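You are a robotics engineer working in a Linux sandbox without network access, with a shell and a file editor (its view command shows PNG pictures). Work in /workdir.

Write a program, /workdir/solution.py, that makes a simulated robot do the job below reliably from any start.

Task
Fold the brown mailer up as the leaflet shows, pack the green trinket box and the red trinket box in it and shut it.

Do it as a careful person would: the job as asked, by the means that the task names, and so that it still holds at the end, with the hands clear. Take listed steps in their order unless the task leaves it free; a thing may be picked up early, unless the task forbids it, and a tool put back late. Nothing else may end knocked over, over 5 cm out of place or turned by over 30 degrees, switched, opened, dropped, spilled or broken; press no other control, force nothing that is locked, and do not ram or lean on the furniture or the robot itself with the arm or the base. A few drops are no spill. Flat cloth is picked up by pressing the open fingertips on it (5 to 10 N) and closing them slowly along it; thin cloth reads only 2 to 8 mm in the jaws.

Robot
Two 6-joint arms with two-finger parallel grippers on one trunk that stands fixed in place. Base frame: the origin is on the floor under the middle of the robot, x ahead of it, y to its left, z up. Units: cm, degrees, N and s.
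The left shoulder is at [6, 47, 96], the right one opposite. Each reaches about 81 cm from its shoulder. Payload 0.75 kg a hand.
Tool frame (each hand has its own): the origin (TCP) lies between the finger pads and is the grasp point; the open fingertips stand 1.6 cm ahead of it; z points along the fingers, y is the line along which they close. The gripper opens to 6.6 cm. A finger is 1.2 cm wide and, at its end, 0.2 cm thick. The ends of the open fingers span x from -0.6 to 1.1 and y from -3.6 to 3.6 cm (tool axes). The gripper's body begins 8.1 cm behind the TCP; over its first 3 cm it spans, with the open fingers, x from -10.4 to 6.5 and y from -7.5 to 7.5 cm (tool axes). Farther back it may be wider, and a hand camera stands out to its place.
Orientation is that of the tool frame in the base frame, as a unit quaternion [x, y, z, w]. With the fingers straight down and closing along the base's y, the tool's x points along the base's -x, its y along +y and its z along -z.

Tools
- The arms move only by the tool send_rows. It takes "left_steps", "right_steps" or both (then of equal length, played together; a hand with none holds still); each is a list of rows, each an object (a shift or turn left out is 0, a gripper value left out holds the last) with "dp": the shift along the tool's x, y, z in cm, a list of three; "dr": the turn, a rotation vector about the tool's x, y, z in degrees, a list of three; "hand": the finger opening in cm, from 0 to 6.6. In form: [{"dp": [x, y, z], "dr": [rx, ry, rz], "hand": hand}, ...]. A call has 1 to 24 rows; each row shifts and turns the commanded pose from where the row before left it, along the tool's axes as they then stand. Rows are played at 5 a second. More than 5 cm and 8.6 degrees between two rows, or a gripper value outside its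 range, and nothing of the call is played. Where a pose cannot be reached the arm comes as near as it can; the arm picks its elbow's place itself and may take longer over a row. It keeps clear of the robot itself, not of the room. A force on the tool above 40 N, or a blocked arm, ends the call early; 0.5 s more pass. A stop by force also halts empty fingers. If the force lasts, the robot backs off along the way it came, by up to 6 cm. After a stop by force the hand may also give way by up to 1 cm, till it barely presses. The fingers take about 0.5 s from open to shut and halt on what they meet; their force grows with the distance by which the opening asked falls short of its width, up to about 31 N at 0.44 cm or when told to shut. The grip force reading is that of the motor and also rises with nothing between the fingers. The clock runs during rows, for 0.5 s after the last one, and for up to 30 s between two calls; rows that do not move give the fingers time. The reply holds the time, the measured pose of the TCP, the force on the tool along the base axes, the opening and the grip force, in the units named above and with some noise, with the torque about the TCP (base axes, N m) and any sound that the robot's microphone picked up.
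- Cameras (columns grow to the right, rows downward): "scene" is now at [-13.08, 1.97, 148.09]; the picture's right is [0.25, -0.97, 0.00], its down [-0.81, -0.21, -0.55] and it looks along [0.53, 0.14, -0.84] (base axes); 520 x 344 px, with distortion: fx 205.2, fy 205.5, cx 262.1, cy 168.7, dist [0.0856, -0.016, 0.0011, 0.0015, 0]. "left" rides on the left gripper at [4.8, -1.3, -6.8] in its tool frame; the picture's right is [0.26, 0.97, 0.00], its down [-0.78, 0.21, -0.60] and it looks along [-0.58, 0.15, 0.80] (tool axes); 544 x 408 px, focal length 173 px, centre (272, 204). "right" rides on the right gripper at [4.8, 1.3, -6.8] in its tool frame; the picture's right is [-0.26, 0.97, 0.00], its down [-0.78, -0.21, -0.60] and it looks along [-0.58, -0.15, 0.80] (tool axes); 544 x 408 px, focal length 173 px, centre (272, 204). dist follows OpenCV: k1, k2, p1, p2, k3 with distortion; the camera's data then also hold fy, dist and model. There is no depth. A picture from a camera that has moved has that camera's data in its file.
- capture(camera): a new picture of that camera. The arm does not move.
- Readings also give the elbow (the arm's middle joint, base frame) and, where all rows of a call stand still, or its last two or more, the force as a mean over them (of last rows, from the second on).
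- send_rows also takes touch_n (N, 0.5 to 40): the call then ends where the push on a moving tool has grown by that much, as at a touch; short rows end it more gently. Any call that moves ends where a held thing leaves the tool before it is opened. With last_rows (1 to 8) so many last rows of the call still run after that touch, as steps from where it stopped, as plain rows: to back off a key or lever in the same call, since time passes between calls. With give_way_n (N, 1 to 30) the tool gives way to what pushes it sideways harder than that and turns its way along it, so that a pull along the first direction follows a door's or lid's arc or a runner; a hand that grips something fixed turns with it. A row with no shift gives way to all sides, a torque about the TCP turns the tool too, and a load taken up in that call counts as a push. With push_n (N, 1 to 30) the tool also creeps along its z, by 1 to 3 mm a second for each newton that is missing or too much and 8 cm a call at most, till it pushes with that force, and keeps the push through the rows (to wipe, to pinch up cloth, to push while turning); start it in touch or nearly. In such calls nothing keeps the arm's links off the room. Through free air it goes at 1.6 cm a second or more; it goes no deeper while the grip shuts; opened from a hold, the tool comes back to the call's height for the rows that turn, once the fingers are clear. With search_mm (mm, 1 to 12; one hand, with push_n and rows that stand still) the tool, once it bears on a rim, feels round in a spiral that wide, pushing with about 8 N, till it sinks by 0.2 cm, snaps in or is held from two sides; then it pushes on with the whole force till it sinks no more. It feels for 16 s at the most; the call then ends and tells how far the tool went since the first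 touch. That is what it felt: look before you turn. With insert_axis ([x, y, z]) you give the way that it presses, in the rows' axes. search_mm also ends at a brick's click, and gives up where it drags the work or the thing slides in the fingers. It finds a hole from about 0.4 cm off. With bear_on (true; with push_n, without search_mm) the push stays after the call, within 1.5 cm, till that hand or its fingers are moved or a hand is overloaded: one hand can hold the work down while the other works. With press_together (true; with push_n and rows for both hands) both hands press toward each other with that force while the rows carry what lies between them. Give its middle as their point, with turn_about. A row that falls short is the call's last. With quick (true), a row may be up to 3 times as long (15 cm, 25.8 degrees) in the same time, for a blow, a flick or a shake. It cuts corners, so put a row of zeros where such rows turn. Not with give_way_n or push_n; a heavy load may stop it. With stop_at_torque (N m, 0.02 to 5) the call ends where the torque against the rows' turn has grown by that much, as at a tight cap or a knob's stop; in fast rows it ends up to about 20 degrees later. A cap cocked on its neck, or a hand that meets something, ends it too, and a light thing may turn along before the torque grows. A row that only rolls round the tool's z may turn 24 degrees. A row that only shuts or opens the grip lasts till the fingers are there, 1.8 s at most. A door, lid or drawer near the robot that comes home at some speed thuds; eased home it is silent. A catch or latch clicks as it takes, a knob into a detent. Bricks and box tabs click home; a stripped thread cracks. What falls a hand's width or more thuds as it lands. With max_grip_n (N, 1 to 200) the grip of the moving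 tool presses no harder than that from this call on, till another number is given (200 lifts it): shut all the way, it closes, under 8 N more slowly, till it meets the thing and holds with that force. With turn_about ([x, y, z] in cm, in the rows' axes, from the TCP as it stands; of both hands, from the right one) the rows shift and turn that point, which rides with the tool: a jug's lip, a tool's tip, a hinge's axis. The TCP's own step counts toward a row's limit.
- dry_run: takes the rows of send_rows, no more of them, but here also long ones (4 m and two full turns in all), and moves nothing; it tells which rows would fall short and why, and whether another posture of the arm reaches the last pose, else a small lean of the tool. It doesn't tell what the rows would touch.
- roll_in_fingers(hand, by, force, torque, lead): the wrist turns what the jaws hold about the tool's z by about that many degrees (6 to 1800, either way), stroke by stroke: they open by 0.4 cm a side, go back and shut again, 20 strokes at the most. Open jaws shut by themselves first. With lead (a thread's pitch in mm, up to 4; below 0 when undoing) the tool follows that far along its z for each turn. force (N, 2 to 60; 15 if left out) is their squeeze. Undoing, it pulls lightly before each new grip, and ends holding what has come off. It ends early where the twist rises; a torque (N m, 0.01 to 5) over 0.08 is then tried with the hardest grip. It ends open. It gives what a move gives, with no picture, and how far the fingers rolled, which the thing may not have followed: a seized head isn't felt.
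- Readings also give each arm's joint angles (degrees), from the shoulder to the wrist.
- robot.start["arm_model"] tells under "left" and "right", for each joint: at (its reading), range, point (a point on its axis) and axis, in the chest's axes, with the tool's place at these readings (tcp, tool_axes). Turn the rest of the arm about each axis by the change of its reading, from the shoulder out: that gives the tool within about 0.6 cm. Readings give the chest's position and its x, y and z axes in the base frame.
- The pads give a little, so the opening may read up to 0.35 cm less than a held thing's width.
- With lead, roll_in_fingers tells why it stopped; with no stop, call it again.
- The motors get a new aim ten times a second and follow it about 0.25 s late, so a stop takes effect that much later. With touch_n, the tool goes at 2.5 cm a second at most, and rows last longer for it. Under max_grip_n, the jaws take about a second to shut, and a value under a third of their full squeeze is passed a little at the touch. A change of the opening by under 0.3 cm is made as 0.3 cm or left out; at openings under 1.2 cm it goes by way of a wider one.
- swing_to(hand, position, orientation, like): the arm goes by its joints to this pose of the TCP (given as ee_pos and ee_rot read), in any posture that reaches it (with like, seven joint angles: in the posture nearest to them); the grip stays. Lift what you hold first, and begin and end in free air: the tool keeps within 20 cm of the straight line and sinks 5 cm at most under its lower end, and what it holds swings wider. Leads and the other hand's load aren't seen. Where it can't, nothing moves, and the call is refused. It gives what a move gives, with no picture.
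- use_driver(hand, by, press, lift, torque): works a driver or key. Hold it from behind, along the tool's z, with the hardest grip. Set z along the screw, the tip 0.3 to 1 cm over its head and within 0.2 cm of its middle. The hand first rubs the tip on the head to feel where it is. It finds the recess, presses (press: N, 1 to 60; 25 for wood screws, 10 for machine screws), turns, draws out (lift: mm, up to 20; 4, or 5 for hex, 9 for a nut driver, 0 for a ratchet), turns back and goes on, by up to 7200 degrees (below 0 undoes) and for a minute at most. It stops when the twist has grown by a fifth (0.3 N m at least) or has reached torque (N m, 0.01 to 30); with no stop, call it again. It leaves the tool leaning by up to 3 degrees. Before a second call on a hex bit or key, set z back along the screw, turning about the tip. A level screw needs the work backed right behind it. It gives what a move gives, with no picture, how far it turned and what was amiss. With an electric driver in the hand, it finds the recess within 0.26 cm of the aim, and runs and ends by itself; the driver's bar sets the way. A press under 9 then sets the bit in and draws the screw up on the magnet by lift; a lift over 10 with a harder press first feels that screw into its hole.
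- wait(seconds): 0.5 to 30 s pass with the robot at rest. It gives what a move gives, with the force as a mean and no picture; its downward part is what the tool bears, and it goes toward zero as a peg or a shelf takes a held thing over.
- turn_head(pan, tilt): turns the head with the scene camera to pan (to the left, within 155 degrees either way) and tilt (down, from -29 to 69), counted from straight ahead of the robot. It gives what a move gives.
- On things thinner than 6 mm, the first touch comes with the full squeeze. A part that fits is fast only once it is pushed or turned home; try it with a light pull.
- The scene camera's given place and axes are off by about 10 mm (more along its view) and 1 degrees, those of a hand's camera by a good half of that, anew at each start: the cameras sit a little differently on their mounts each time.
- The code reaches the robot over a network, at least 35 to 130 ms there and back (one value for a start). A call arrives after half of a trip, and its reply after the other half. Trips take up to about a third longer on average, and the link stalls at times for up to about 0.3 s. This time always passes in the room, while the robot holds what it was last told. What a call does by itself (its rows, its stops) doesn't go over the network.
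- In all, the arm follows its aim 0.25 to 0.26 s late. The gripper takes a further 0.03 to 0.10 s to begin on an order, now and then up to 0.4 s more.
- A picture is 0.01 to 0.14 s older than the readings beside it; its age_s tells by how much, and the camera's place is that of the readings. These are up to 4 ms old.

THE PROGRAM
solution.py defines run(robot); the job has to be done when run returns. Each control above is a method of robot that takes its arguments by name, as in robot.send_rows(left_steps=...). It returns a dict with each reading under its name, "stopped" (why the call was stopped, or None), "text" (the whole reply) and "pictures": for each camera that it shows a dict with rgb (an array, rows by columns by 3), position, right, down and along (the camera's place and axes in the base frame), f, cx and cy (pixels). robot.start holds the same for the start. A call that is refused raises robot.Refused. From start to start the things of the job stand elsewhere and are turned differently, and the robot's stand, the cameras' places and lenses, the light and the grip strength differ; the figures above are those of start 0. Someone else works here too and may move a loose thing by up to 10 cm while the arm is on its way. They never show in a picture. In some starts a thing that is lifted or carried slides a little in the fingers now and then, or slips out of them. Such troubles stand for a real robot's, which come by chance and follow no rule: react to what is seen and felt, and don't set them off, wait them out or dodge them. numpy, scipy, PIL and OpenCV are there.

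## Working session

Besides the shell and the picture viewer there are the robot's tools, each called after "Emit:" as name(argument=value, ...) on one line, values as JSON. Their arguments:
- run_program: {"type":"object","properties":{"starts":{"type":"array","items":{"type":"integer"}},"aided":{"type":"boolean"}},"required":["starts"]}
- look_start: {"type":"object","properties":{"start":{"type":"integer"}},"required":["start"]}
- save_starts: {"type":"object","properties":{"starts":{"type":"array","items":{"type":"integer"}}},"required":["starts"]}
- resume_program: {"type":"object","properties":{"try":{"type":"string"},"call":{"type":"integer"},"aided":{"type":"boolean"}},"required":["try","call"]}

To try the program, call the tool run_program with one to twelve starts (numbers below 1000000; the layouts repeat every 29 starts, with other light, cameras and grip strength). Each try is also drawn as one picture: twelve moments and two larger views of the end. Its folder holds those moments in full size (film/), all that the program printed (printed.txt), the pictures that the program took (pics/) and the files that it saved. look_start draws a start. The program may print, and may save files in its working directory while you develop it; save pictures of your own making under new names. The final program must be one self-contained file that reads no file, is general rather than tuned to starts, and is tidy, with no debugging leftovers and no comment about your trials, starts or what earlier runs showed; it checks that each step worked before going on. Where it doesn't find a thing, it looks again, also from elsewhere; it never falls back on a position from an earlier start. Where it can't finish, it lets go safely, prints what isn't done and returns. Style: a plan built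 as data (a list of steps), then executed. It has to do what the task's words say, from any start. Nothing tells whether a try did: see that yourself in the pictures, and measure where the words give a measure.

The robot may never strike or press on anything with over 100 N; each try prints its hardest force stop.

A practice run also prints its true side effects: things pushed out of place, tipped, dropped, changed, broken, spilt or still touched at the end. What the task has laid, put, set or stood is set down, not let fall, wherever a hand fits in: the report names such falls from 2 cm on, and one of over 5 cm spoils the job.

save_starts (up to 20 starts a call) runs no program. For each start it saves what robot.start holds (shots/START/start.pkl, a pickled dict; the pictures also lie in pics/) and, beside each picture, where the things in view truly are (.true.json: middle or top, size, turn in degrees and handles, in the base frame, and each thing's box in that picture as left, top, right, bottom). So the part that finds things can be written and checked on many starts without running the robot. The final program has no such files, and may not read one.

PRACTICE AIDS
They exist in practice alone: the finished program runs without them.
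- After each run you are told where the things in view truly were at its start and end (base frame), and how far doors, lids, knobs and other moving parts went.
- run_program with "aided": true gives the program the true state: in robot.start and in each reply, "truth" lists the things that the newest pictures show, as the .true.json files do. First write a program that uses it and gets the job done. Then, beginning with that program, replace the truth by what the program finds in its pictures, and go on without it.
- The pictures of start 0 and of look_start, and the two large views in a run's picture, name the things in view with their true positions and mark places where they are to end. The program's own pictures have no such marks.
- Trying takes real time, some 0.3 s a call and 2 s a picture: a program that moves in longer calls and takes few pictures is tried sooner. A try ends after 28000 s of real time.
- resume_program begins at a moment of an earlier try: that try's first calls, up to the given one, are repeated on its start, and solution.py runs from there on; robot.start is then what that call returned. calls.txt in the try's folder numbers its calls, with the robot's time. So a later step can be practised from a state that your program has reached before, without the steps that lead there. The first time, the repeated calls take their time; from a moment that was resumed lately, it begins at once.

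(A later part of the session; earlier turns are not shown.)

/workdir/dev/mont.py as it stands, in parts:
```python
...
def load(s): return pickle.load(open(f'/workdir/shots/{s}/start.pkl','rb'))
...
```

View /workdir/view/s0.png

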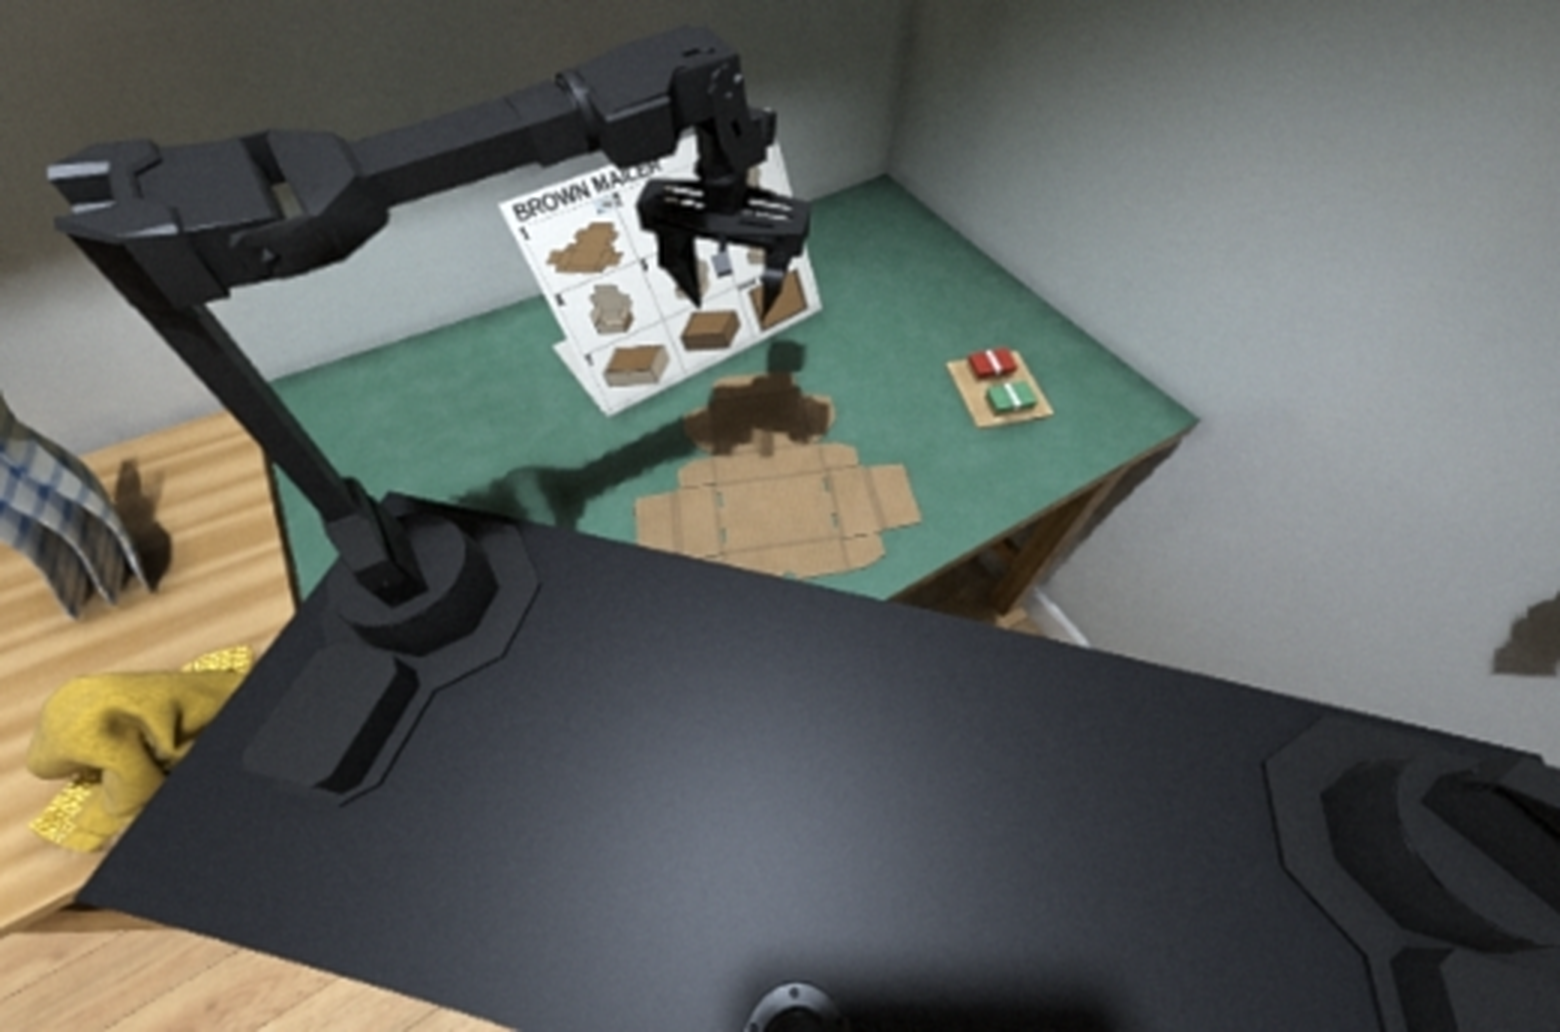

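View /workdir/view/l0.png

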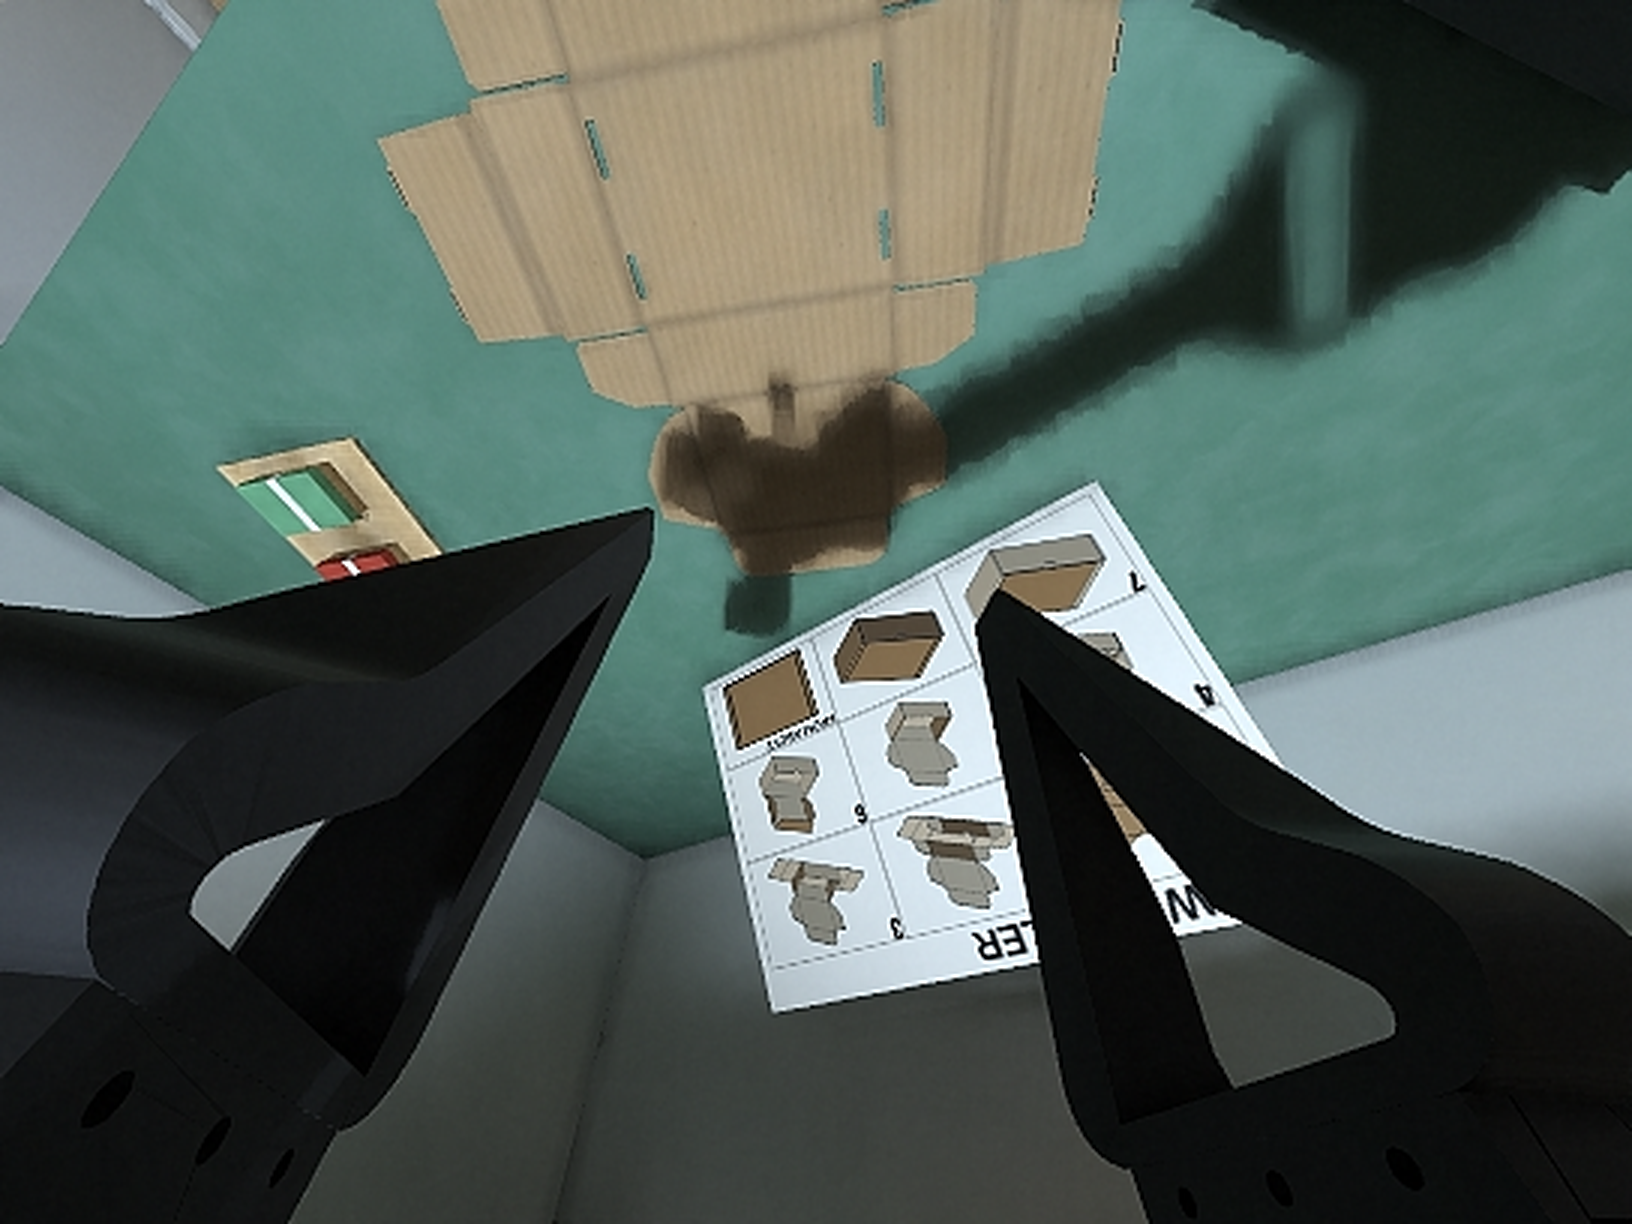

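View /workdir/view/m0.png

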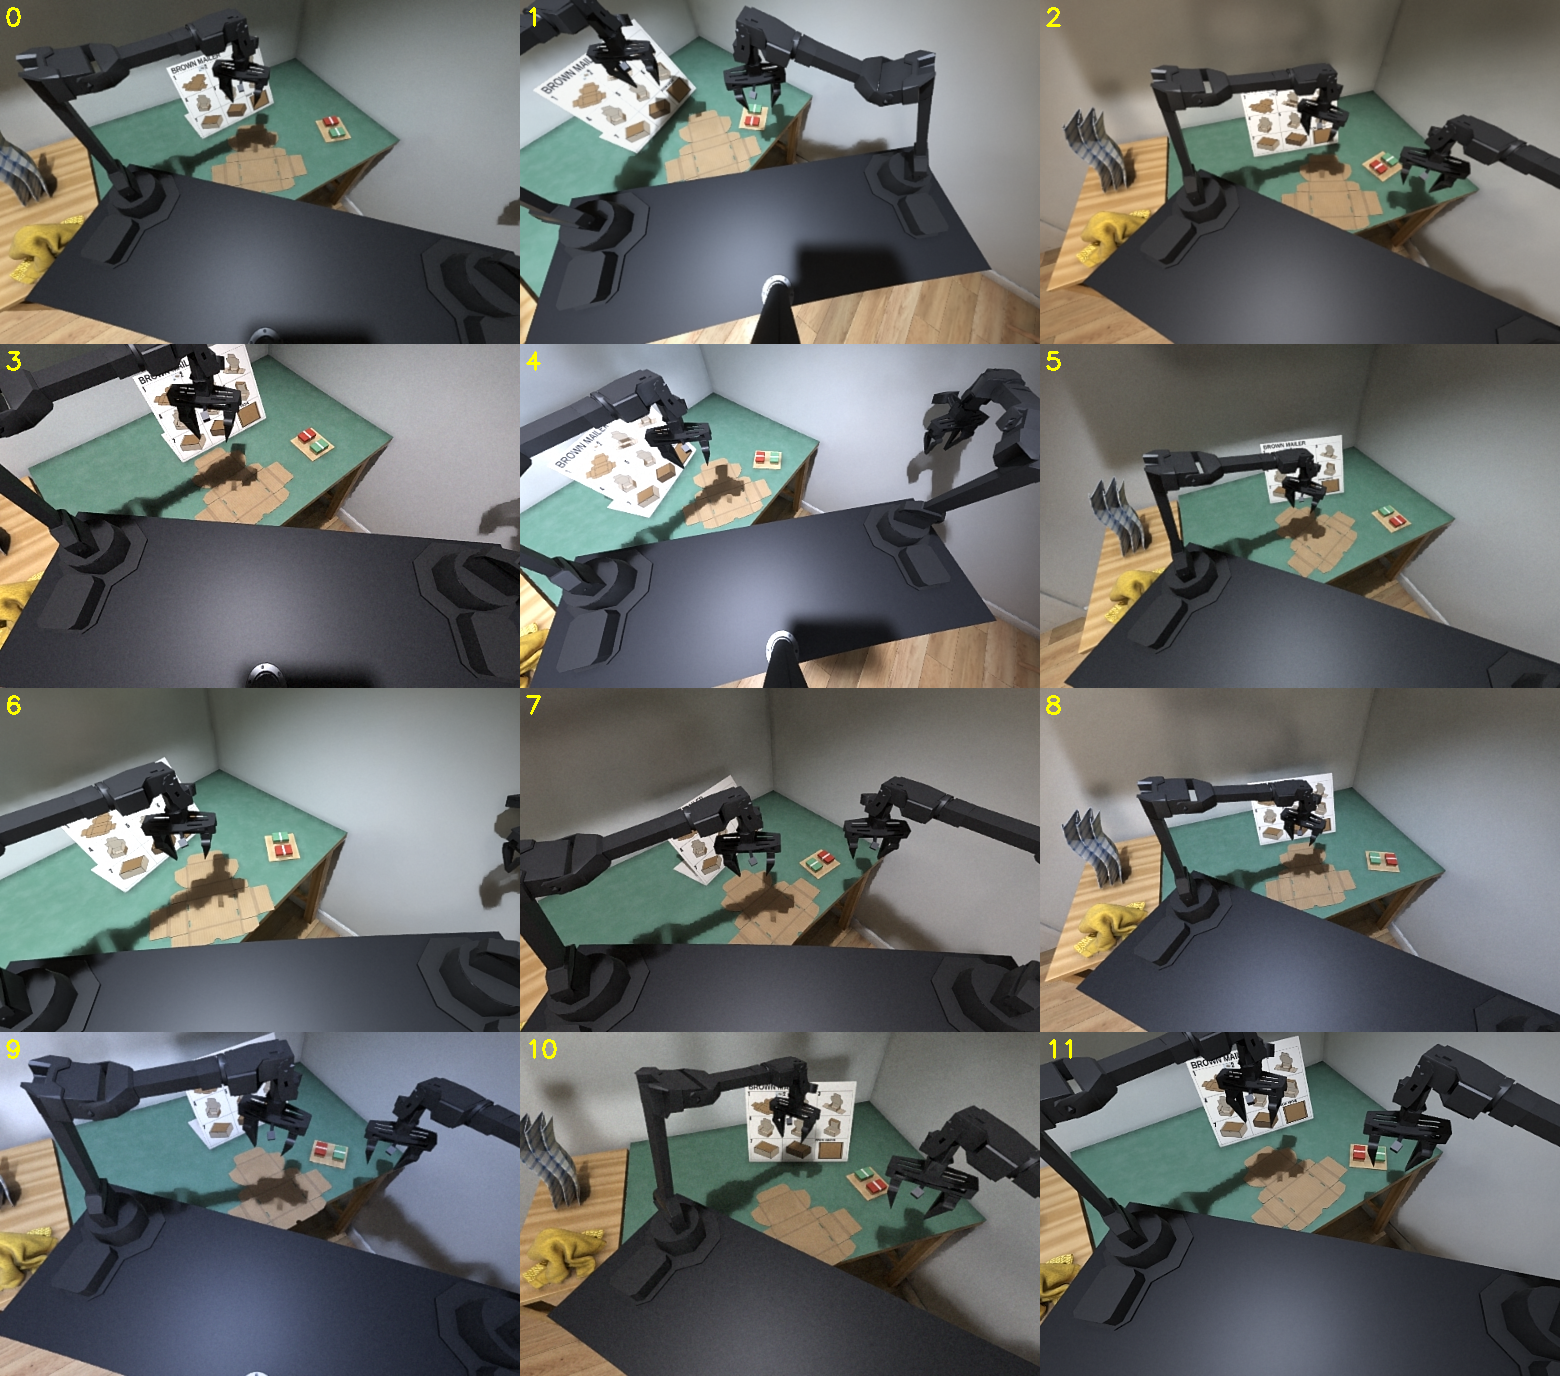

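```bash
cd /workdir; python3 - <<'E'
import json,pickle,numpy as np
from collections import defaultdict
acc=defaultdict(list)
for s in range(29):
    T={}
    for c in ['scene','left','right']:
        for t in json.load(open(f'/workdir/shots/{s}/pics/000_{c}.true.json'))['things']: T[t['name']]=t
    m=T['brown mailer']; a=np.radians(m['yaw']); R=np.array([[np.cos(a),np.sin(a),0],[-np.sin(a),np.cos(a),0],[0,0,1]])
    c=np.array(m['centre'])
    for n,t in T.items():
        if 'moves' in t:
            acc[n].append(np.r_[R@(np.array(t['centre'])-c),R@(np.array(t['pivot'])-c),R@np.array(t['axis']),t['now'],t['shut_open'], R@(np.array(t['handles'][0])-c) if 'handles' in t else np.zeros(3)])
        elif n!='brown mailer' and n!='brown mailer inside':
            print(s,n,np.round(R@(np.array(t['centre'])-c),1),(t['yaw']-m['yaw'])%360,end=' | ')
    print()
np.set_printoptions(precision=2,suppress=True,linewidth=200)
for n,v in acc.items():
    v=np.array(v); print(n,len(v),np.median(v,0), v.std(0).max())
E
```

```text
0 green trinket box [38.3 13.4  1.6] 93.0 | 0 red trinket box [37.9 20.9  1.6] 93.0 | 
1 green trinket box [24.3 18.   1.6] 242.0 | 1 red trinket box [20.8 11.5  1.6] 242.0 | 1 mailer leaflet [-20.6  35.3  13.2] 44.0 | 
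2 green trinket box [29.5 20.5  1.6] 213.0 | 2 red trinket box [23.2 16.4  1.6] 213.0 | 
3 green trinket box [36.3 -1.5  1.6] 87.0 | 3 red trinket box [36.7  5.9  1.6] 87.0 | 
4 green trinket box [29.2 13.8  1.6] 152.0 | 4 red trinket box [22.8 17.4  1.6] 152.0 | 
5 green trinket box [ 33.1 -13.9   1.6] 247.0 | 5 red trinket box [ 30.2 -20.7   1.6] 247.0 | 
6 green trinket box [30.9 24.6  1.6] 262.0 | 6 red trinket box [29.9 17.4  1.6] 262.0 | 
7 green trinket box [27.6  4.8  1.6] 352.0 | 7 red trinket box [34.9  3.8  1.6] 352.0 | 
8 green trinket box [33.5  8.2  1.6] 344.0 | 8 red trinket box [40.6  6.2  1.6] 344.0 | 
9 green trinket box [31.2  5.6  1.6] 132.0 | 9 red trinket box [26.2 11.   1.6] 132.0 | 9 goods board [28.7  8.3  0.2] 132.0 | 
10 green trinket box [35.7 13.7  1.6] 266.0 | 10 red trinket box [35.3  6.2  1.6] 266.0 | 10 mailer leaflet [22.3 42.5 13.2] 331.0 | 
11 green trinket box [32.1 -9.2  1.6] 127.0 | 11 red trinket box [27.7 -3.3  1.6] 127.0 | 
12 green trinket box [24.1 -7.6  1.6] 285.0 | 12 red trinket box [ 26.  -14.8   1.6] 285.0 | 12 goods board [ 25.1 -11.2   0.2] 285.0 | 
13 green trinket box [40.7 -0.4  1.6] 146.0 | 13 red trinket box [34.7  3.7  1.6] 146.0 | 
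14 green trinket box [28.6 26.6  1.6] 280.0 | 14 red trinket box [29.9 19.3  1.6] 280.0 | 
15 green trinket box [ 32.4 -13.    1.6] 140.0 | 15 red trinket box [26.8 -8.1  1.6] 140.0 | 
16 green trinket box [30.2 -8.2  1.6] 110.0 | 16 red trinket box [27.6 -1.3  1.6] 110.0 | 16 goods board [28.9 -4.8  0.2] 110.0 | 
17 green trinket box [39.8  9.5  1.6] 124.0 | 17 red trinket box [35.6 15.7  1.6] 124.0 | 
18 green trinket box [32.   4.2  1.6] 97.0 | 18 red trinket box [31.  11.6  1.6] 97.0 | 
19 green trinket box [ 29.1 -10.4   1.6] 233.0 | 19 red trinket box [ 24.8 -16.4   1.6] 233.0 | 19 goods board [ 27.  -13.5   0.2] 233.0 | 
20 green trinket box [27.6 14.4  1.6] 330.0 | 20 red trinket box [34.  10.7  1.6] 330.0 | 
21 green trinket box [35.2  4.1  1.6] 234.0 | 21 red trinket box [30.9 -1.9  1.6] 234.0 | 
22 green trinket box [ 35.9 -12.3   1.6] 316.0 | 22 red trinket box [ 41.2 -17.4   1.6] 316.0 | 
23 green trinket box [ 34.7 -13.5   1.6] 177.0 | 23 red trinket box [ 27.3 -13.1   1.6] 177.0 | 23 mailer leaflet [21.3 36.6 13.2] 324.0 | 
24 green trinket box [26.5 21.5  1.6] 311.0 | 24 red trinket box [31.3 15.9  1.6] 311.0 | 
25 green trinket box [28.3  3.7  1.6] 264.0 | 25 red trinket box [27.6 -3.7  1.6] 264.0 | 
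26 green trinket box [42.3  6.3  1.6] 164.0 | 26 red trinket box [35.2  8.4  1.6] 164.0 | 26 mailer leaflet [-5.5 39.1 13.2] 0.0 | 26 goods board [38.8  7.4  0.2] 164.0 | 
27 green trinket box [18.8 13.7  1.6] 352.0 | 27 red trinket box [26.1 12.7  1.6] 352.0 | 
28 green trinket box [ 34.6 -16.    1.6] 151.0 | 28 red trinket box [ 28.1 -12.4   1.6] 151.0 | 28 mailer leaflet [13.7 35.3 13.2] 335.0 | 
brown mailer back wall 29 [-0.02  8.34  0.   -0.01  5.65  0.    1.    0.    0.    0.   90.    0.    0.    0.    0.  ] 0.06467468289941325
brown mailer left back ear 28 [-10.46   8.16   0.    -7.99   8.37   0.    -0.     1.     0.     0.    90.     0.   -12.45   7.75   0.  ] 0.07817698192436053
brown mailer left outer wall 25 [-10.99  -0.03   0.    -8.33  -0.01   0.    -0.     1.     0.     0.    90.     0.     0.     0.     0.  ] 0.05940330802612797
brown mailer lid 25 [ 0.   16.46  0.    0.   10.94  0.    1.    0.    0.    0.   90.    0.    0.    0.    0.  ] 0.08755269196412849
brown mailer left wall top 19 [-13.98  -0.03   0.   -13.62  -0.     0.    -0.     1.     0.     0.    90.     0.     0.     0.     0.  ] 0.0936801722739078
brown mailer left lid wing 24 [ -9.14  16.55   0.    -7.21  16.26   0.    -0.     1.     0.     0.    90.     0.   -10.81  17.78   0.  ] 0.09149337130420146
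brown mailer right back ear 23 [10.47  8.19  0.    7.99  8.39  0.    0.   -1.    0.    0.   90.    0.   12.44  7.78  0.  ] 0.06975047909512784
brown mailer front wall 24 [ 0.02 -8.27  0.    0.03 -5.65  0.   -1.   -0.    0.    0.   90.    0.    0.    0.    0.  ] 0.06969486969263511
brown mailer left inner wall 15 [-16.89  -0.02   0.   -14.28  -0.03   0.     0.     1.     0.     0.    90.     0.   -18.72  -0.02   0.  ] 0.11210279820275948
brown mailer right outer wall 27 [11.01  0.    0.    8.34  0.02  0.    0.   -1.    0.    0.   90.    0.    0.    0.    0.  ] 0.06904390107124797
brown mailer right lid wing 13 [ 9.13 16.56  0.    7.2  16.27  0.    0.   -1.    0.    0.   90.    0.   10.79 17.78  0.  ] 0.09129304491753369
brown mailer right wall top 22 [14.    0.03  0.   13.64  0.03  0.    0.   -1.    0.    0.   90.    0.    0.    0.    0.  ] 0.08826127149414874
brown mailer tuck flap 13 [ 0.01 24.21  0.    0.02 21.91  0.    1.    0.    0.    0.   90.    0.    0.03 25.73  0.  ] 0.13672518662460836
brown mailer right inner wall 16 [16.92  0.03  0.   14.31  0.06  0.    0.   -1.    0.    0.   90.    0.   18.71  0.02  0.  ] 0.10128135290274423
brown mailer right front ear 20 [10.47 -8.17  0.    8.02 -8.38  0.    0.   -1.    0.    0.   90.    0.   12.46 -7.78  0.  ] 0.07568250583356405
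brown mailer left front ear 15 [-10.45  -8.19   0.    -7.95  -8.38   0.    -0.     1.     0.     0.    90.     0.   -12.41  -7.81   0.  ] 0.07194634316169898
```

View /workdir/view/m12.png

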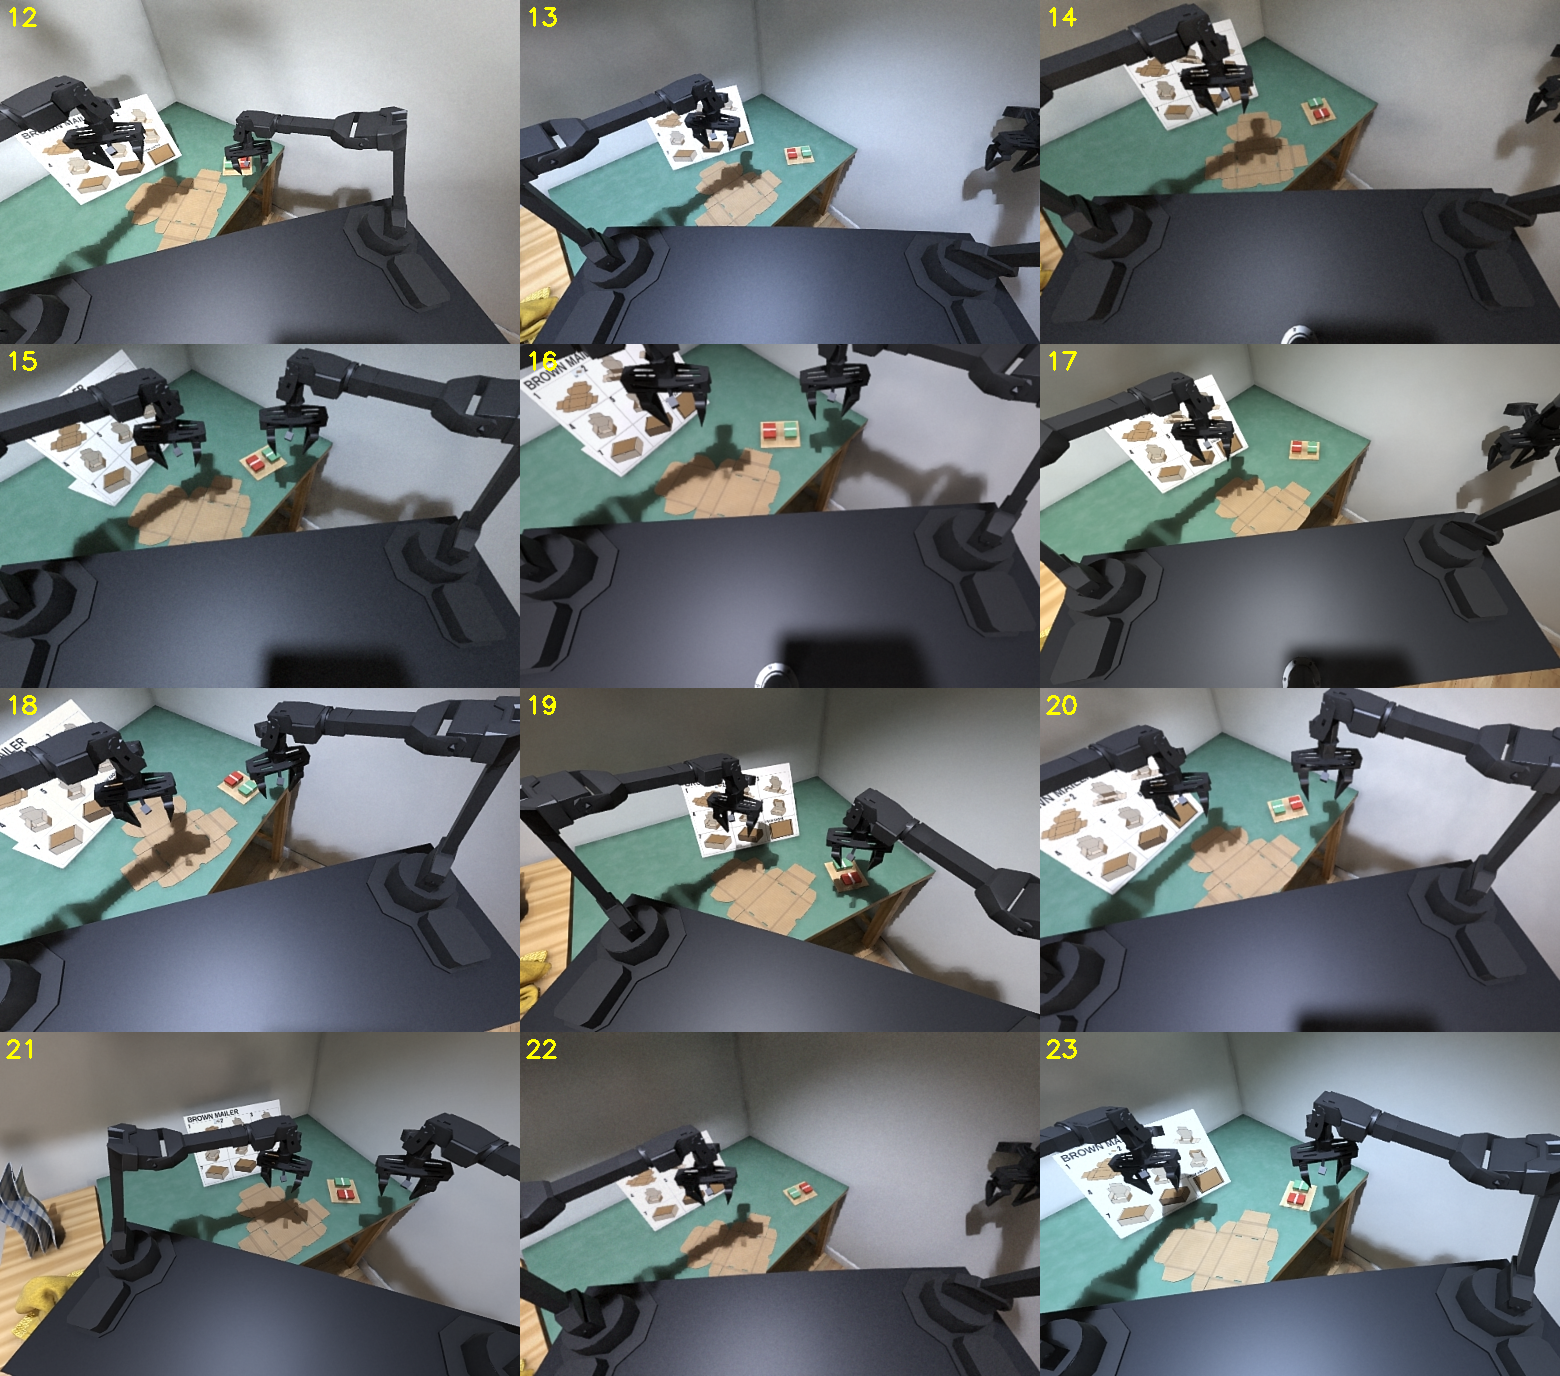

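```bash
cd /workdir; cat > dev/base.py <<'E'
import math, pickle, json, time
import numpy as np, cv2
from scipy.spatial.transform import Rotation as Rot
np.set_printoptions(precision=2, suppress=True, linewidth=200)

def unit(v):
    v = np.asarray(v, float); return v / np.linalg.norm(v)
def frame(z, y=None, x=None):
    z = unit(z)
    if y is not None:
        y = unit(np.asarray(y, float) - z * np.dot(y, z)); x = np.cross(y, z)
    else:
        x = unit(np.asarray(x, float) - z * np.dot(x, z)); y = np.cross(z, x)
    return np.column_stack([x, y, z])
def rv(R): return Rot.from_matrix(R).as_rotvec(degrees=True)
def rot(v): return Rot.from_rotvec(np.asarray(v, float), degrees=True).as_matrix()

class Bot:
    def __init__(s, robot):
        s.r = robot; s.last = robot.start; s.cmd = {}; s.log = []
        for h in ('left', 'right'): s.cmd[h] = s.pose(h)
    def pose(s, h):
        return np.array(s.last[h + '_ee_pos'], float), Rot.from_quat(s.last[h + '_ee_rot']).as_matrix()
    def note(s, rep, tag=''):
        if 'left_ee_pos' in rep: s.last = rep
        s.log.append((tag, {k: v for k, v in rep.items()}, dict(s.cmd)))
        return rep
    def rows(s, h, poses, step=4.0, turn=7.0):
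        p, R = s.cmd[h]; out = []
        for q, Q in poses:
            q = np.asarray(q, float); w = rv(R.T @ Q)
            n = max(1, math.ceil(np.linalg.norm(q - p) / step), math.ceil(np.linalg.norm(w) / turn))
            for i in range(n):
                out.append((p + (q - p) * (i + 1) / n, R @ rot(w * (i + 1) / n)))
            p, R = q, Q
        return out
    def enc(s, h, path):
        p, R = s.cmd[h]; out = []
        for q, Q in path:
            out.append({'dp': (R.T @ (q - p)).tolist(), 'dr': rv(R.T @ Q).tolist()}); p, R = q, Q
        return out
    def go(s, h, p, R=None, hand=None, step=4.0, turn=7.0, tag='', **kw):
        if R is None: R = s.cmd[h][1]
        return s.path(h, [(p, R)], hand, step, turn, tag, **kw)
    def path(s, h, poses, hand=None, step=4.0, turn=7.0, tag='', **kw):
        path = s.rows(h, poses, step, turn)
        for i in range(0, len(path), 24):
            part = path[i:i + 24]; rows = s.enc(h, part)
            if hand is not None: rows[0]['hand'] = hand
            rep = s.r.send_rows(**{h + '_steps': rows}, **kw)
            s.cmd[h] = part[-1]; s.note(rep, tag)
            if rep['stopped']:
                print('STOP', tag, rep['stopped']); break
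        return rep
    def cap(s, c, tag=''):
        return s.note(s.r.capture(camera=c), tag)['pictures'][c]
    def show(s, h, tag=''):
        p, R = s.pose(h); q, Q = s.cmd[h]
        print(tag, h, 't=%.1f' % s.last['clock'], 'p', p, 'err', p - q, rv(R @ Q.T), 'F', s.last[h + '_ft_force'], 'o', s.last[h + '_opening'], 'j', s.last[h + '_joint angles'])
    def save(s):
        pickle.dump(s.log, open('log.pkl', 'wb'))
E
cat > dev/e1.py <<'E'
def run(robot):
    b = Bot(robot)
    print(robot.start.keys()); print(dir(robot))
    print(robot.start.get('truth'))
    try:
        # leaflet at (67.9,39,87.3) yaw -62
        L = np.array([67.9, 39, 87.3]); n = np.array([-np.sin(np.radians(-62)), np.cos(np.radians(-62)), 0])
        Rc = np.array([[0.26, 0.97, 0], [-0.78, 0.21, -0.6], [-0.58, 0.15, 0.8]]).T
        u, _, vt = np.linalg.svd(Rc); Rc = u @ vt
        for k, (d, dz) in enumerate([(30, 12), (22, 8)]):
            c = L - n * d + [0, 0, dz]; al = unit(L + [0,0,-3] - c); right = unit(np.cross([0, 0, 1], al)); down = np.cross(al, right)
            C = np.column_stack([right, down, al]); R = C @ Rc.T
            p = c - R @ np.array([4.8, -1.3, -6.8])
            print(p, R)
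            rep = b.go('left', p, R); print(rep.keys()); print(rep['text']); b.show('left')
            rep = b.r.capture(camera='left'); print(rep.keys()); print(rep['text']); b.note(rep)
        rep = b.r.send_rows(left_steps=[{}]); b.note(rep); b.show('left')
        rep = b.r.send_rows(left_steps=[{}]); b.note(rep); b.show('left')
        rep = b.r.dry_run(left_steps=[{'dp': [0, 0, 60]}]); print(rep)
        rep = b.r.wait(seconds=1); print(rep['text'])
        b.cap('scene')
    finally:
        b.save()
E
cat dev/base.py dev/e1.py > solution.py
```

```text
(no output)
```

Emit:
run_program(starts=[10], aided=true)

```text
start 10: the program ran to its end; ended at 6 s after 9 calls; force stops 0; side effects: none; picture: runs/003_start10/film.png
truly, at the start (base frame, cm): brown mailer middle [26.1, 15.5, 74.1], turned -33.0 degrees; green trinket box middle [63.5, 7.5, 75.7], turned -127.0 degrees; brown mailer inside top [26.3, 15.8, 74.3], turned -33.0 degrees; red trinket box middle [59.1, 1.5, 75.7], turned -127.0 degrees; brown mailer right lid wing middle [42.8, 24.4, 74.1], turned to 0.0 degrees (shut 90.0, open 0.0); brown mailer tuck flap middle [39.3, 35.8, 74.1], turned to -0.0 degrees (shut 90.0, open 0.0); brown mailer lid middle [35.1, 29.3, 74.1], turned to -0.0 degrees (shut 90.0, open 0.0); mailer leaflet middle [67.9, 39.0, 87.3], turned -62.0 degrees; brown mailer right back ear middle [39.3, 16.6, 74.1], turned to 0.0 degrees (shut 90.0, open 0.0); brown mailer back wall middle [30.6, 22.5, 74.1], turned to -0.0 degrees (shut 90.0, open 0.0); brown mailer left lid wing middle [27.5, 34.3, 74.1], turned to 0.0 degrees (shut 90.0, open 0.0); brown mailer right front ear middle [30.4, 2.9, 74.1], turned to -0.0 degrees (shut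 90.0, open 0.0); brown mailer front wall middle [21.6, 8.6, 74.1], turned to -0.0 degrees (shut 90.0, open 0.0); brown mailer right wall top middle [37.8, 7.8, 74.1], turned to 0.0 degrees (shut 90.0, open 0.0); brown mailer right outer wall middle [35.3, 9.5, 74.1], turned to -0.0 degrees (shut 90.0, open 0.0); brown mailer right inner wall middle [40.3, 6.2, 74.1], turned to 0.0 degrees (shut 90.0, open 0.0)
truly, at the end (base frame, cm): brown mailer middle [26.1, 15.5, 74.1], turned -33.0 degrees; green trinket box middle [63.5, 7.5, 75.7], turned -127.0 degrees; brown mailer inside top [26.3, 15.8, 74.3], turned -33.0 degrees; red trinket box middle [59.1, 1.5, 75.7], turned -127.0 degrees; mailer leaflet middle [67.9, 39.0, 87.3], turned -62.0 degrees; brown mailer right lid wing middle [42.8, 24.4, 74.1], turned to 0.0 degrees (shut 90.0, open 0.0); brown mailer tuck flap middle [39.3, 35.8, 74.1], turned to -0.0 degrees (shut 90.0, open 0.0); brown mailer lid middle [35.1, 29.3, 74.1], turned to -0.0 degrees (shut 90.0, open 0.0); brown mailer right back ear middle [39.3, 16.6, 74.1], turned to 0.0 degrees (shut 90.0, open 0.0); brown mailer right front ear middle [30.4, 2.9, 74.1], turned to -0.0 degrees (shut 90.0, open 0.0); brown mailer back wall middle [30.6, 22.5, 74.1], turned to -0.0 degrees (shut 90.0, open 0.0); brown mailer left lid wing middle [27.5, 34.3, 74.1], turned to 0.0 degrees (shut 90.0, open 0.0); goods board middle [61.3, 4.5, 74.3], turned -127.0 degrees; brown mailer front wall middle [21.6, 8.6, 74.1], turned to -0.0 degrees (shut 90.0, open 0.0); brown mailer right wall top middle [37.8, 7.8, 74.1], turned to 0.0 degrees (shut 90.0, open 0.0); brown mailer right outer wall middle [35.3, 9.5, 74.1], turned to -0.0 degrees (shut 90.0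, open 0.0)
truly, parts that move: brown mailer right lid wing turns from 90 (shut) to 0 (open) degrees: 0 at the start, 0 to 0 on the way, 0 at the end; brown mailer tuck flap turns from 90 (shut) to 0 (open) degrees: -0 at the start, -0 to -0 on the way, -0 at the end; brown mailer lid turns from 90 (shut) to 0 (open) degrees: -0 at the start, -0 to -0 on the way, -0 at the end; brown mailer right back ear turns from 90 (shut) to 0 (open) degrees: 0 at the start, 0 to 0 on the way, 0 at the end; brown mailer back wall turns from 90 (shut) to 0 (open) degrees: -0 at the start, -0 to -0 on the way, -0 at the end; brown mailer left lid wing turns from 90 (shut) to 0 (open) degrees: 0 at the start, 0 to 0 on the way, 0 at the end; brown mailer right front ear turns from 90 (shut) to 0 (open) degrees: -0 at the start, -0 to -0 on the way, -0 at the end; brown mailer front wall turns from 90 (shut) to 0 (open) degrees: -0 at the start, -0 to -0 on the way, -0 at the end
0.0, 0.0]}, {'name': 'brown mailer lid', 'centre': [35.1, 29.3, 74.1], 'moves': 'turns', 'axis': [0.84, -0.55, 0.0], 'pivot': [32.1, 24.7, 74.1], 'now': -0.0, 'shut_open': [90.0, 0.0]}, {'name': 'brown mailer right back ear', 'centre': [39.3, 16.6, 74.1], 'handles': [[40.7, 15.2, 74.1]], 'moves': 'turns', 'axis': [-0.55, -0.84, 0.0], 'pivot': [37.3, 18.1, 74.1], 'now': 0.0, 'shut_open': [90.0, 0.0]}, {'name': 'brown mailer right front ear', 'centre': [30.4, 2.9, 74.1], 'handles': [[32.3, 2.2, 74.1]], 'moves': 'turns', 'axis': [-0.55, -0.84, 0.0], 'pivot': [28.2, 4.1, 74.1], 'now': -0.0, 'shut_open': [90.0, 0.0]}, {'name': 'brown mailer back wall', 'centre': [30.6, 22.5, 74.1], 'moves': 'turns', 'axis': [0.84, -0.55, 0.0], 'pivot': [29.2, 20.2, 74.1], 'now': -0.0, 'shut_open': [90.0, 0.0]}, {'name': 'brown mailer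 left lid wing', 'centre': [27.5, 34.3, 74.1], 'handles': [[26.8, 36.3, 74.1]], 'moves': 'turns', 'axis': [0.55, 0.84, 0.0], 'pivot': [28.9, 33.1, 74.1], 'now': 0.0, 'shut_open': [90.0, 0.0]}, {'name': 'goods board', 'centre': [61.3, 4.5, 74.3], 'size': [14.0, 12.0, 0.6], 'yaw': -127.0, 'tilt': 0, 'foot_top_z': [74.0, 74.6]}, {'name': 'brown mailer front wall', 'centre': [21.6, 8.6, 74.1], 'moves': 'turns', 'axis': [-0.84, 0.55, 0.0], 'pivot': [23.0, 10.8, 74.1], 'now': -0.0, 'shut_open': [90.0, 0.0]}, {'name': 'brown mailer right wall top', 'centre': [37.8, 7.8, 74.1], 'moves': 'turns', 'axis': [-0.55, -0.84, 0.0], 'pivot': [37.5, 8.0, 74.1], 'now': 0.0, 'shut_open': [90.0, 0.0]}, {'name': 'brown mailer right outer wall', 'centre': [35.3, 9.5, 74.1], 'moves': 'turns', 'axis': [-0.55, -0.84, 0.0], 'pivot': [33.1, 10.9, 74.1], 'now': -0.0, 'shut_open': [90.0, 0.0]}], 'pictures': {}}
clock: 6.1
left_ee_pos: [54.81, 32.27, 91.53]
left_ee_rot: [-0.112, 0.967, 0.087, 0.212]
left_ft_force: [-4.4, 2.1, 0.5]
left_mean force: [-4.39, 1.52, -0.06]
left_moment: [0.01, -0.02, 0.09]
left_opening: 6.6
left_grip_force: 0.1
left_joint angles: [24.9, 23.8, 0.0, 88.9, -26.3, 53.9, 51.3]
left_elbow: [21.91, 39.6, 121.0]
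right_ee_pos: [28.45, -4.07, 103.62]
right_ee_rot: [-0.004, 1.0, -0.01, -0.007]
right_ft_force: [-0.7, 0.2, -0.1]
right_mean force: [-0.27, -0.18, -0.28]
right_moment: [0.04, -0.07, -0.04]
right_opening: 6.6
right_grip_force: 0.1
right_joint angles: [62.3, 27.5, 0.0, 55.3, 0.2, 98.5, 61.9]
right_elbow: [14.91, -30.01, 119.81]
chest position: [0.01, 0.01, 96.0]
chest axes: [[1.0, 0.0, 0.0], [0.0, 1.0, 0.0], [0.0, 0.0, 1.0]]
head pan, tilt: [27.8, 52.8]
```

```bash
cd /workdir; ls -R runs/003_start10 | head -50; cut -c1-420 runs/003_start10/printed.txt | grep -v '^right_\|^chest\|^head' | head -70; cat runs/003_start10/calls.txt | cut -c1-200
```

```text
runs/003_start10:
calls.txt
film
film.png
log.pkl
pics
printed.txt
solution.py

runs/003_start10/film:
00_0s.png
01_0s.png
02_6s.png
03_6s.png
04_6s.png
05_6s.png
06_6s.png
07_6s.png
08_6s.png
09_6s.png
10_6s.png
11_6s.png

runs/003_start10/pics:
000_left.json
000_left.png
000_right.json
000_right.png
000_scene.json
000_scene.png
002_left.json
002_left.png
004_left.json
004_left.png
010_scene.json
010_scene.png
dict_keys(['stopped', 'text', 'clock', 'left_ee_pos', 'left_ee_rot', 'left_ft_force', 'left_moment', 'left_opening', 'left_grip_force', 'left_joint angles', 'left_elbow', 'right_ee_pos', 'right_ee_rot', 'right_ft_force', 'right_moment', 'right_opening', 'right_grip_force', 'right_joint angles', 'right_elbow', 'chest position', 'chest axes', 'head pan, tilt', 'truth', 'pictures', 'arm_model'])
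['Refused', '__class__', '__delattr__', '__dict__', '__dir__', '__doc__', '__eq__', '__firstlineno__', '__format__', '__ge__', '__getattr__', '__getattribute__', '__getstate__', '__gt__', '__hash__', '__init__', '__init_subclass__', '__le__', '__lt__', '__module__', '__ne__', '__new__', '__reduce__', '__reduce_ex__', '__repr__', '__setattr__', '__sizeof__', '__static_attributes__', '__str__', '__subclasshook__', '__w
[{'name': 'brown mailer', 'centre': [26.1, 15.5, 74.1], 'size': [16.6, 11.3, 0.3], 'yaw': -33.0, 'tilt': 0, 'foot_top_z': [74.0, 74.3]}, {'name': 'green trinket box', 'centre': [63.5, 7.5, 75.7], 'size': [4.4, 6.4, 2.3], 'yaw': -127.0, 'tilt': 0, 'foot_top_z': [74.6, 76.9]}, {'name': 'brown mailer inside', 'top': [26.3, 15.8, 74.3], 'size': [12.2, 8.6], 'yaw': -33.0}, {'name': 'red trinket box', 'centre': [59.1, 1.5,
[48.02 28.47 95.46] [[-0.88 -0.25  0.4 ]
 [-0.18  0.96  0.21]
 [-0.43  0.12 -0.89]]
dict_keys(['stopped', 'text', 'clock', 'left_ee_pos', 'left_ee_rot', 'left_ft_force', 'left_moment', 'left_opening', 'left_grip_force', 'left_joint angles', 'left_elbow', 'right_ee_pos', 'right_ee_rot', 'right_ft_force', 'right_moment', 'right_opening', 'right_grip_force', 'right_joint angles', 'right_elbow', "left joints allow a turn about the tool's z of", 'chest position', 'chest axes', 'head pan, tilt', 'truth', 
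clock: 1.6
left_ee_pos: [48.11, 28.5, 95.74]
left_ee_rot: [-0.112, 0.967, 0.084, 0.214]
left_ft_force: [1.0, -1.0, 1.8]
left_moment: [0.02, 0.07, 0.0]
left_opening: 6.6
left_grip_force: 0.0
left_joint angles: [33.5, 13.6, 0.0, 96.1, -27.0, 59.9, 58.2]
left_elbow: [16.71, 39.92, 123.8]
left joints allow a turn about the tool's z of: [230.0, -110.0]
 left t=1.6 p [48.11 28.5  95.74] err [0.09 0.03 0.28] [-0.22  0.05  0.08] F [1.0, -1.0, 1.8] o 6.6 j [33.5, 13.6, 0.0, 96.1, -27.0, 59.9, 58.2]
dict_keys(['stopped', 'text', 'taken', 'truth', 'pictures'])
taken
[55.08 32.22 91.46] [[-0.88 -0.25  0.4 ]
 [-0.18  0.96  0.21]
 [-0.43  0.12 -0.89]]
dict_keys(['stopped', 'text', 'clock', 'left_ee_pos', 'left_ee_rot', 'left_ft_force', 'left_moment', 'left_opening', 'left_grip_force', 'left_joint angles', 'left_elbow', 'right_ee_pos', 'right_ee_rot', 'right_ft_force', 'right_moment', 'right_opening', 'right_grip_force', 'right_joint angles', 'right_elbow', "left joints allow a turn about the tool's z of", 'chest position', 'chest axes', 'head pan, tilt', 'truth', 
clock: 2.9
left_ee_pos: [54.7, 32.34, 91.52]
left_ee_rot: [-0.112, 0.967, 0.088, 0.211]
left_ft_force: [-4.1, 3.3, 0.1]
left_moment: [0.03, 0.01, 0.02]
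left_opening: 6.6
left_grip_force: 0.1
left_joint angles: [24.9, 23.7, 0.0, 89.1, -26.4, 54.0, 51.3]
left_elbow: [21.9, 39.61, 121.1]
left joints allow a turn about the tool's z of: [220.0, -120.0]
 left t=2.9 p [54.7  32.34 91.52] err [-0.38  0.12  0.06] [0.19 0.43 0.2 ] F [-4.1, 3.3, 0.1] o 6.6 j [24.9, 23.7, 0.0, 89.1, -26.4, 54.0, 51.3]
dict_keys(['stopped', 'text', 'taken', 'truth', 'pictures'])
taken
 left t=3.7 p [54.77 32.29 91.5 ] err [-0.31  0.07  0.04] [0.07 0.42 0.18] F [-4.9, 2.1, -0.3] o 6.6 j [24.9, 23.8, 0.0, 89.0, -26.4, 53.9, 51.3]
 left t=4.5 p [54.78 32.28 91.51] err [-0.3   0.06  0.05] [0.07 0.42 0.18] F [-4.9, 2.1, 0.0] o 6.6 j [24.9, 23.8, 0.0, 89.0, -26.3, 53.9, 51.3]
{'stopped': None, 'text': 'left hand would fall short: row 1 (row 1: joint 2 at its end (1 is at the shoulder); short by 30.3 cm and 0.0 degrees; no clear posture reaches the last pose from here)', 'left hand would fall short': 'row 1 (row 1: joint 2 at its end (1 is at the shoulder); short by 30.3 cm and 0.0 degrees; no clear posture reaches the last pose from here)', 'truth': [{'name': 'brown mailer', 'centre': [26
clock: 6.1
left_ee_pos: [54.81, 32.27, 91.53]
left_ee_rot: [-0.112, 0.967, 0.087, 0.212]
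left_ft_force: [-4.4, 2.1, 0.5]
left_mean force: [-4.39, 1.52, -0.06]
left_moment: [0.01, -0.02, 0.09]
left_opening: 6.6
left_grip_force: 0.1
left_joint angles: [24.9, 23.8, 0.0, 88.9, -26.3, 53.9, 51.3]
left_elbow: [21.91, 39.6, 121.0]
1 1.6 s send_rows
2 1.6 s capture
3 2.9 s send_rows
4 2.9 s capture
5 3.7 s send_rows
6 4.5 s send_rows
7 4.6 s dry_run
8 6.1 s wait
9 6.2 s capture
```

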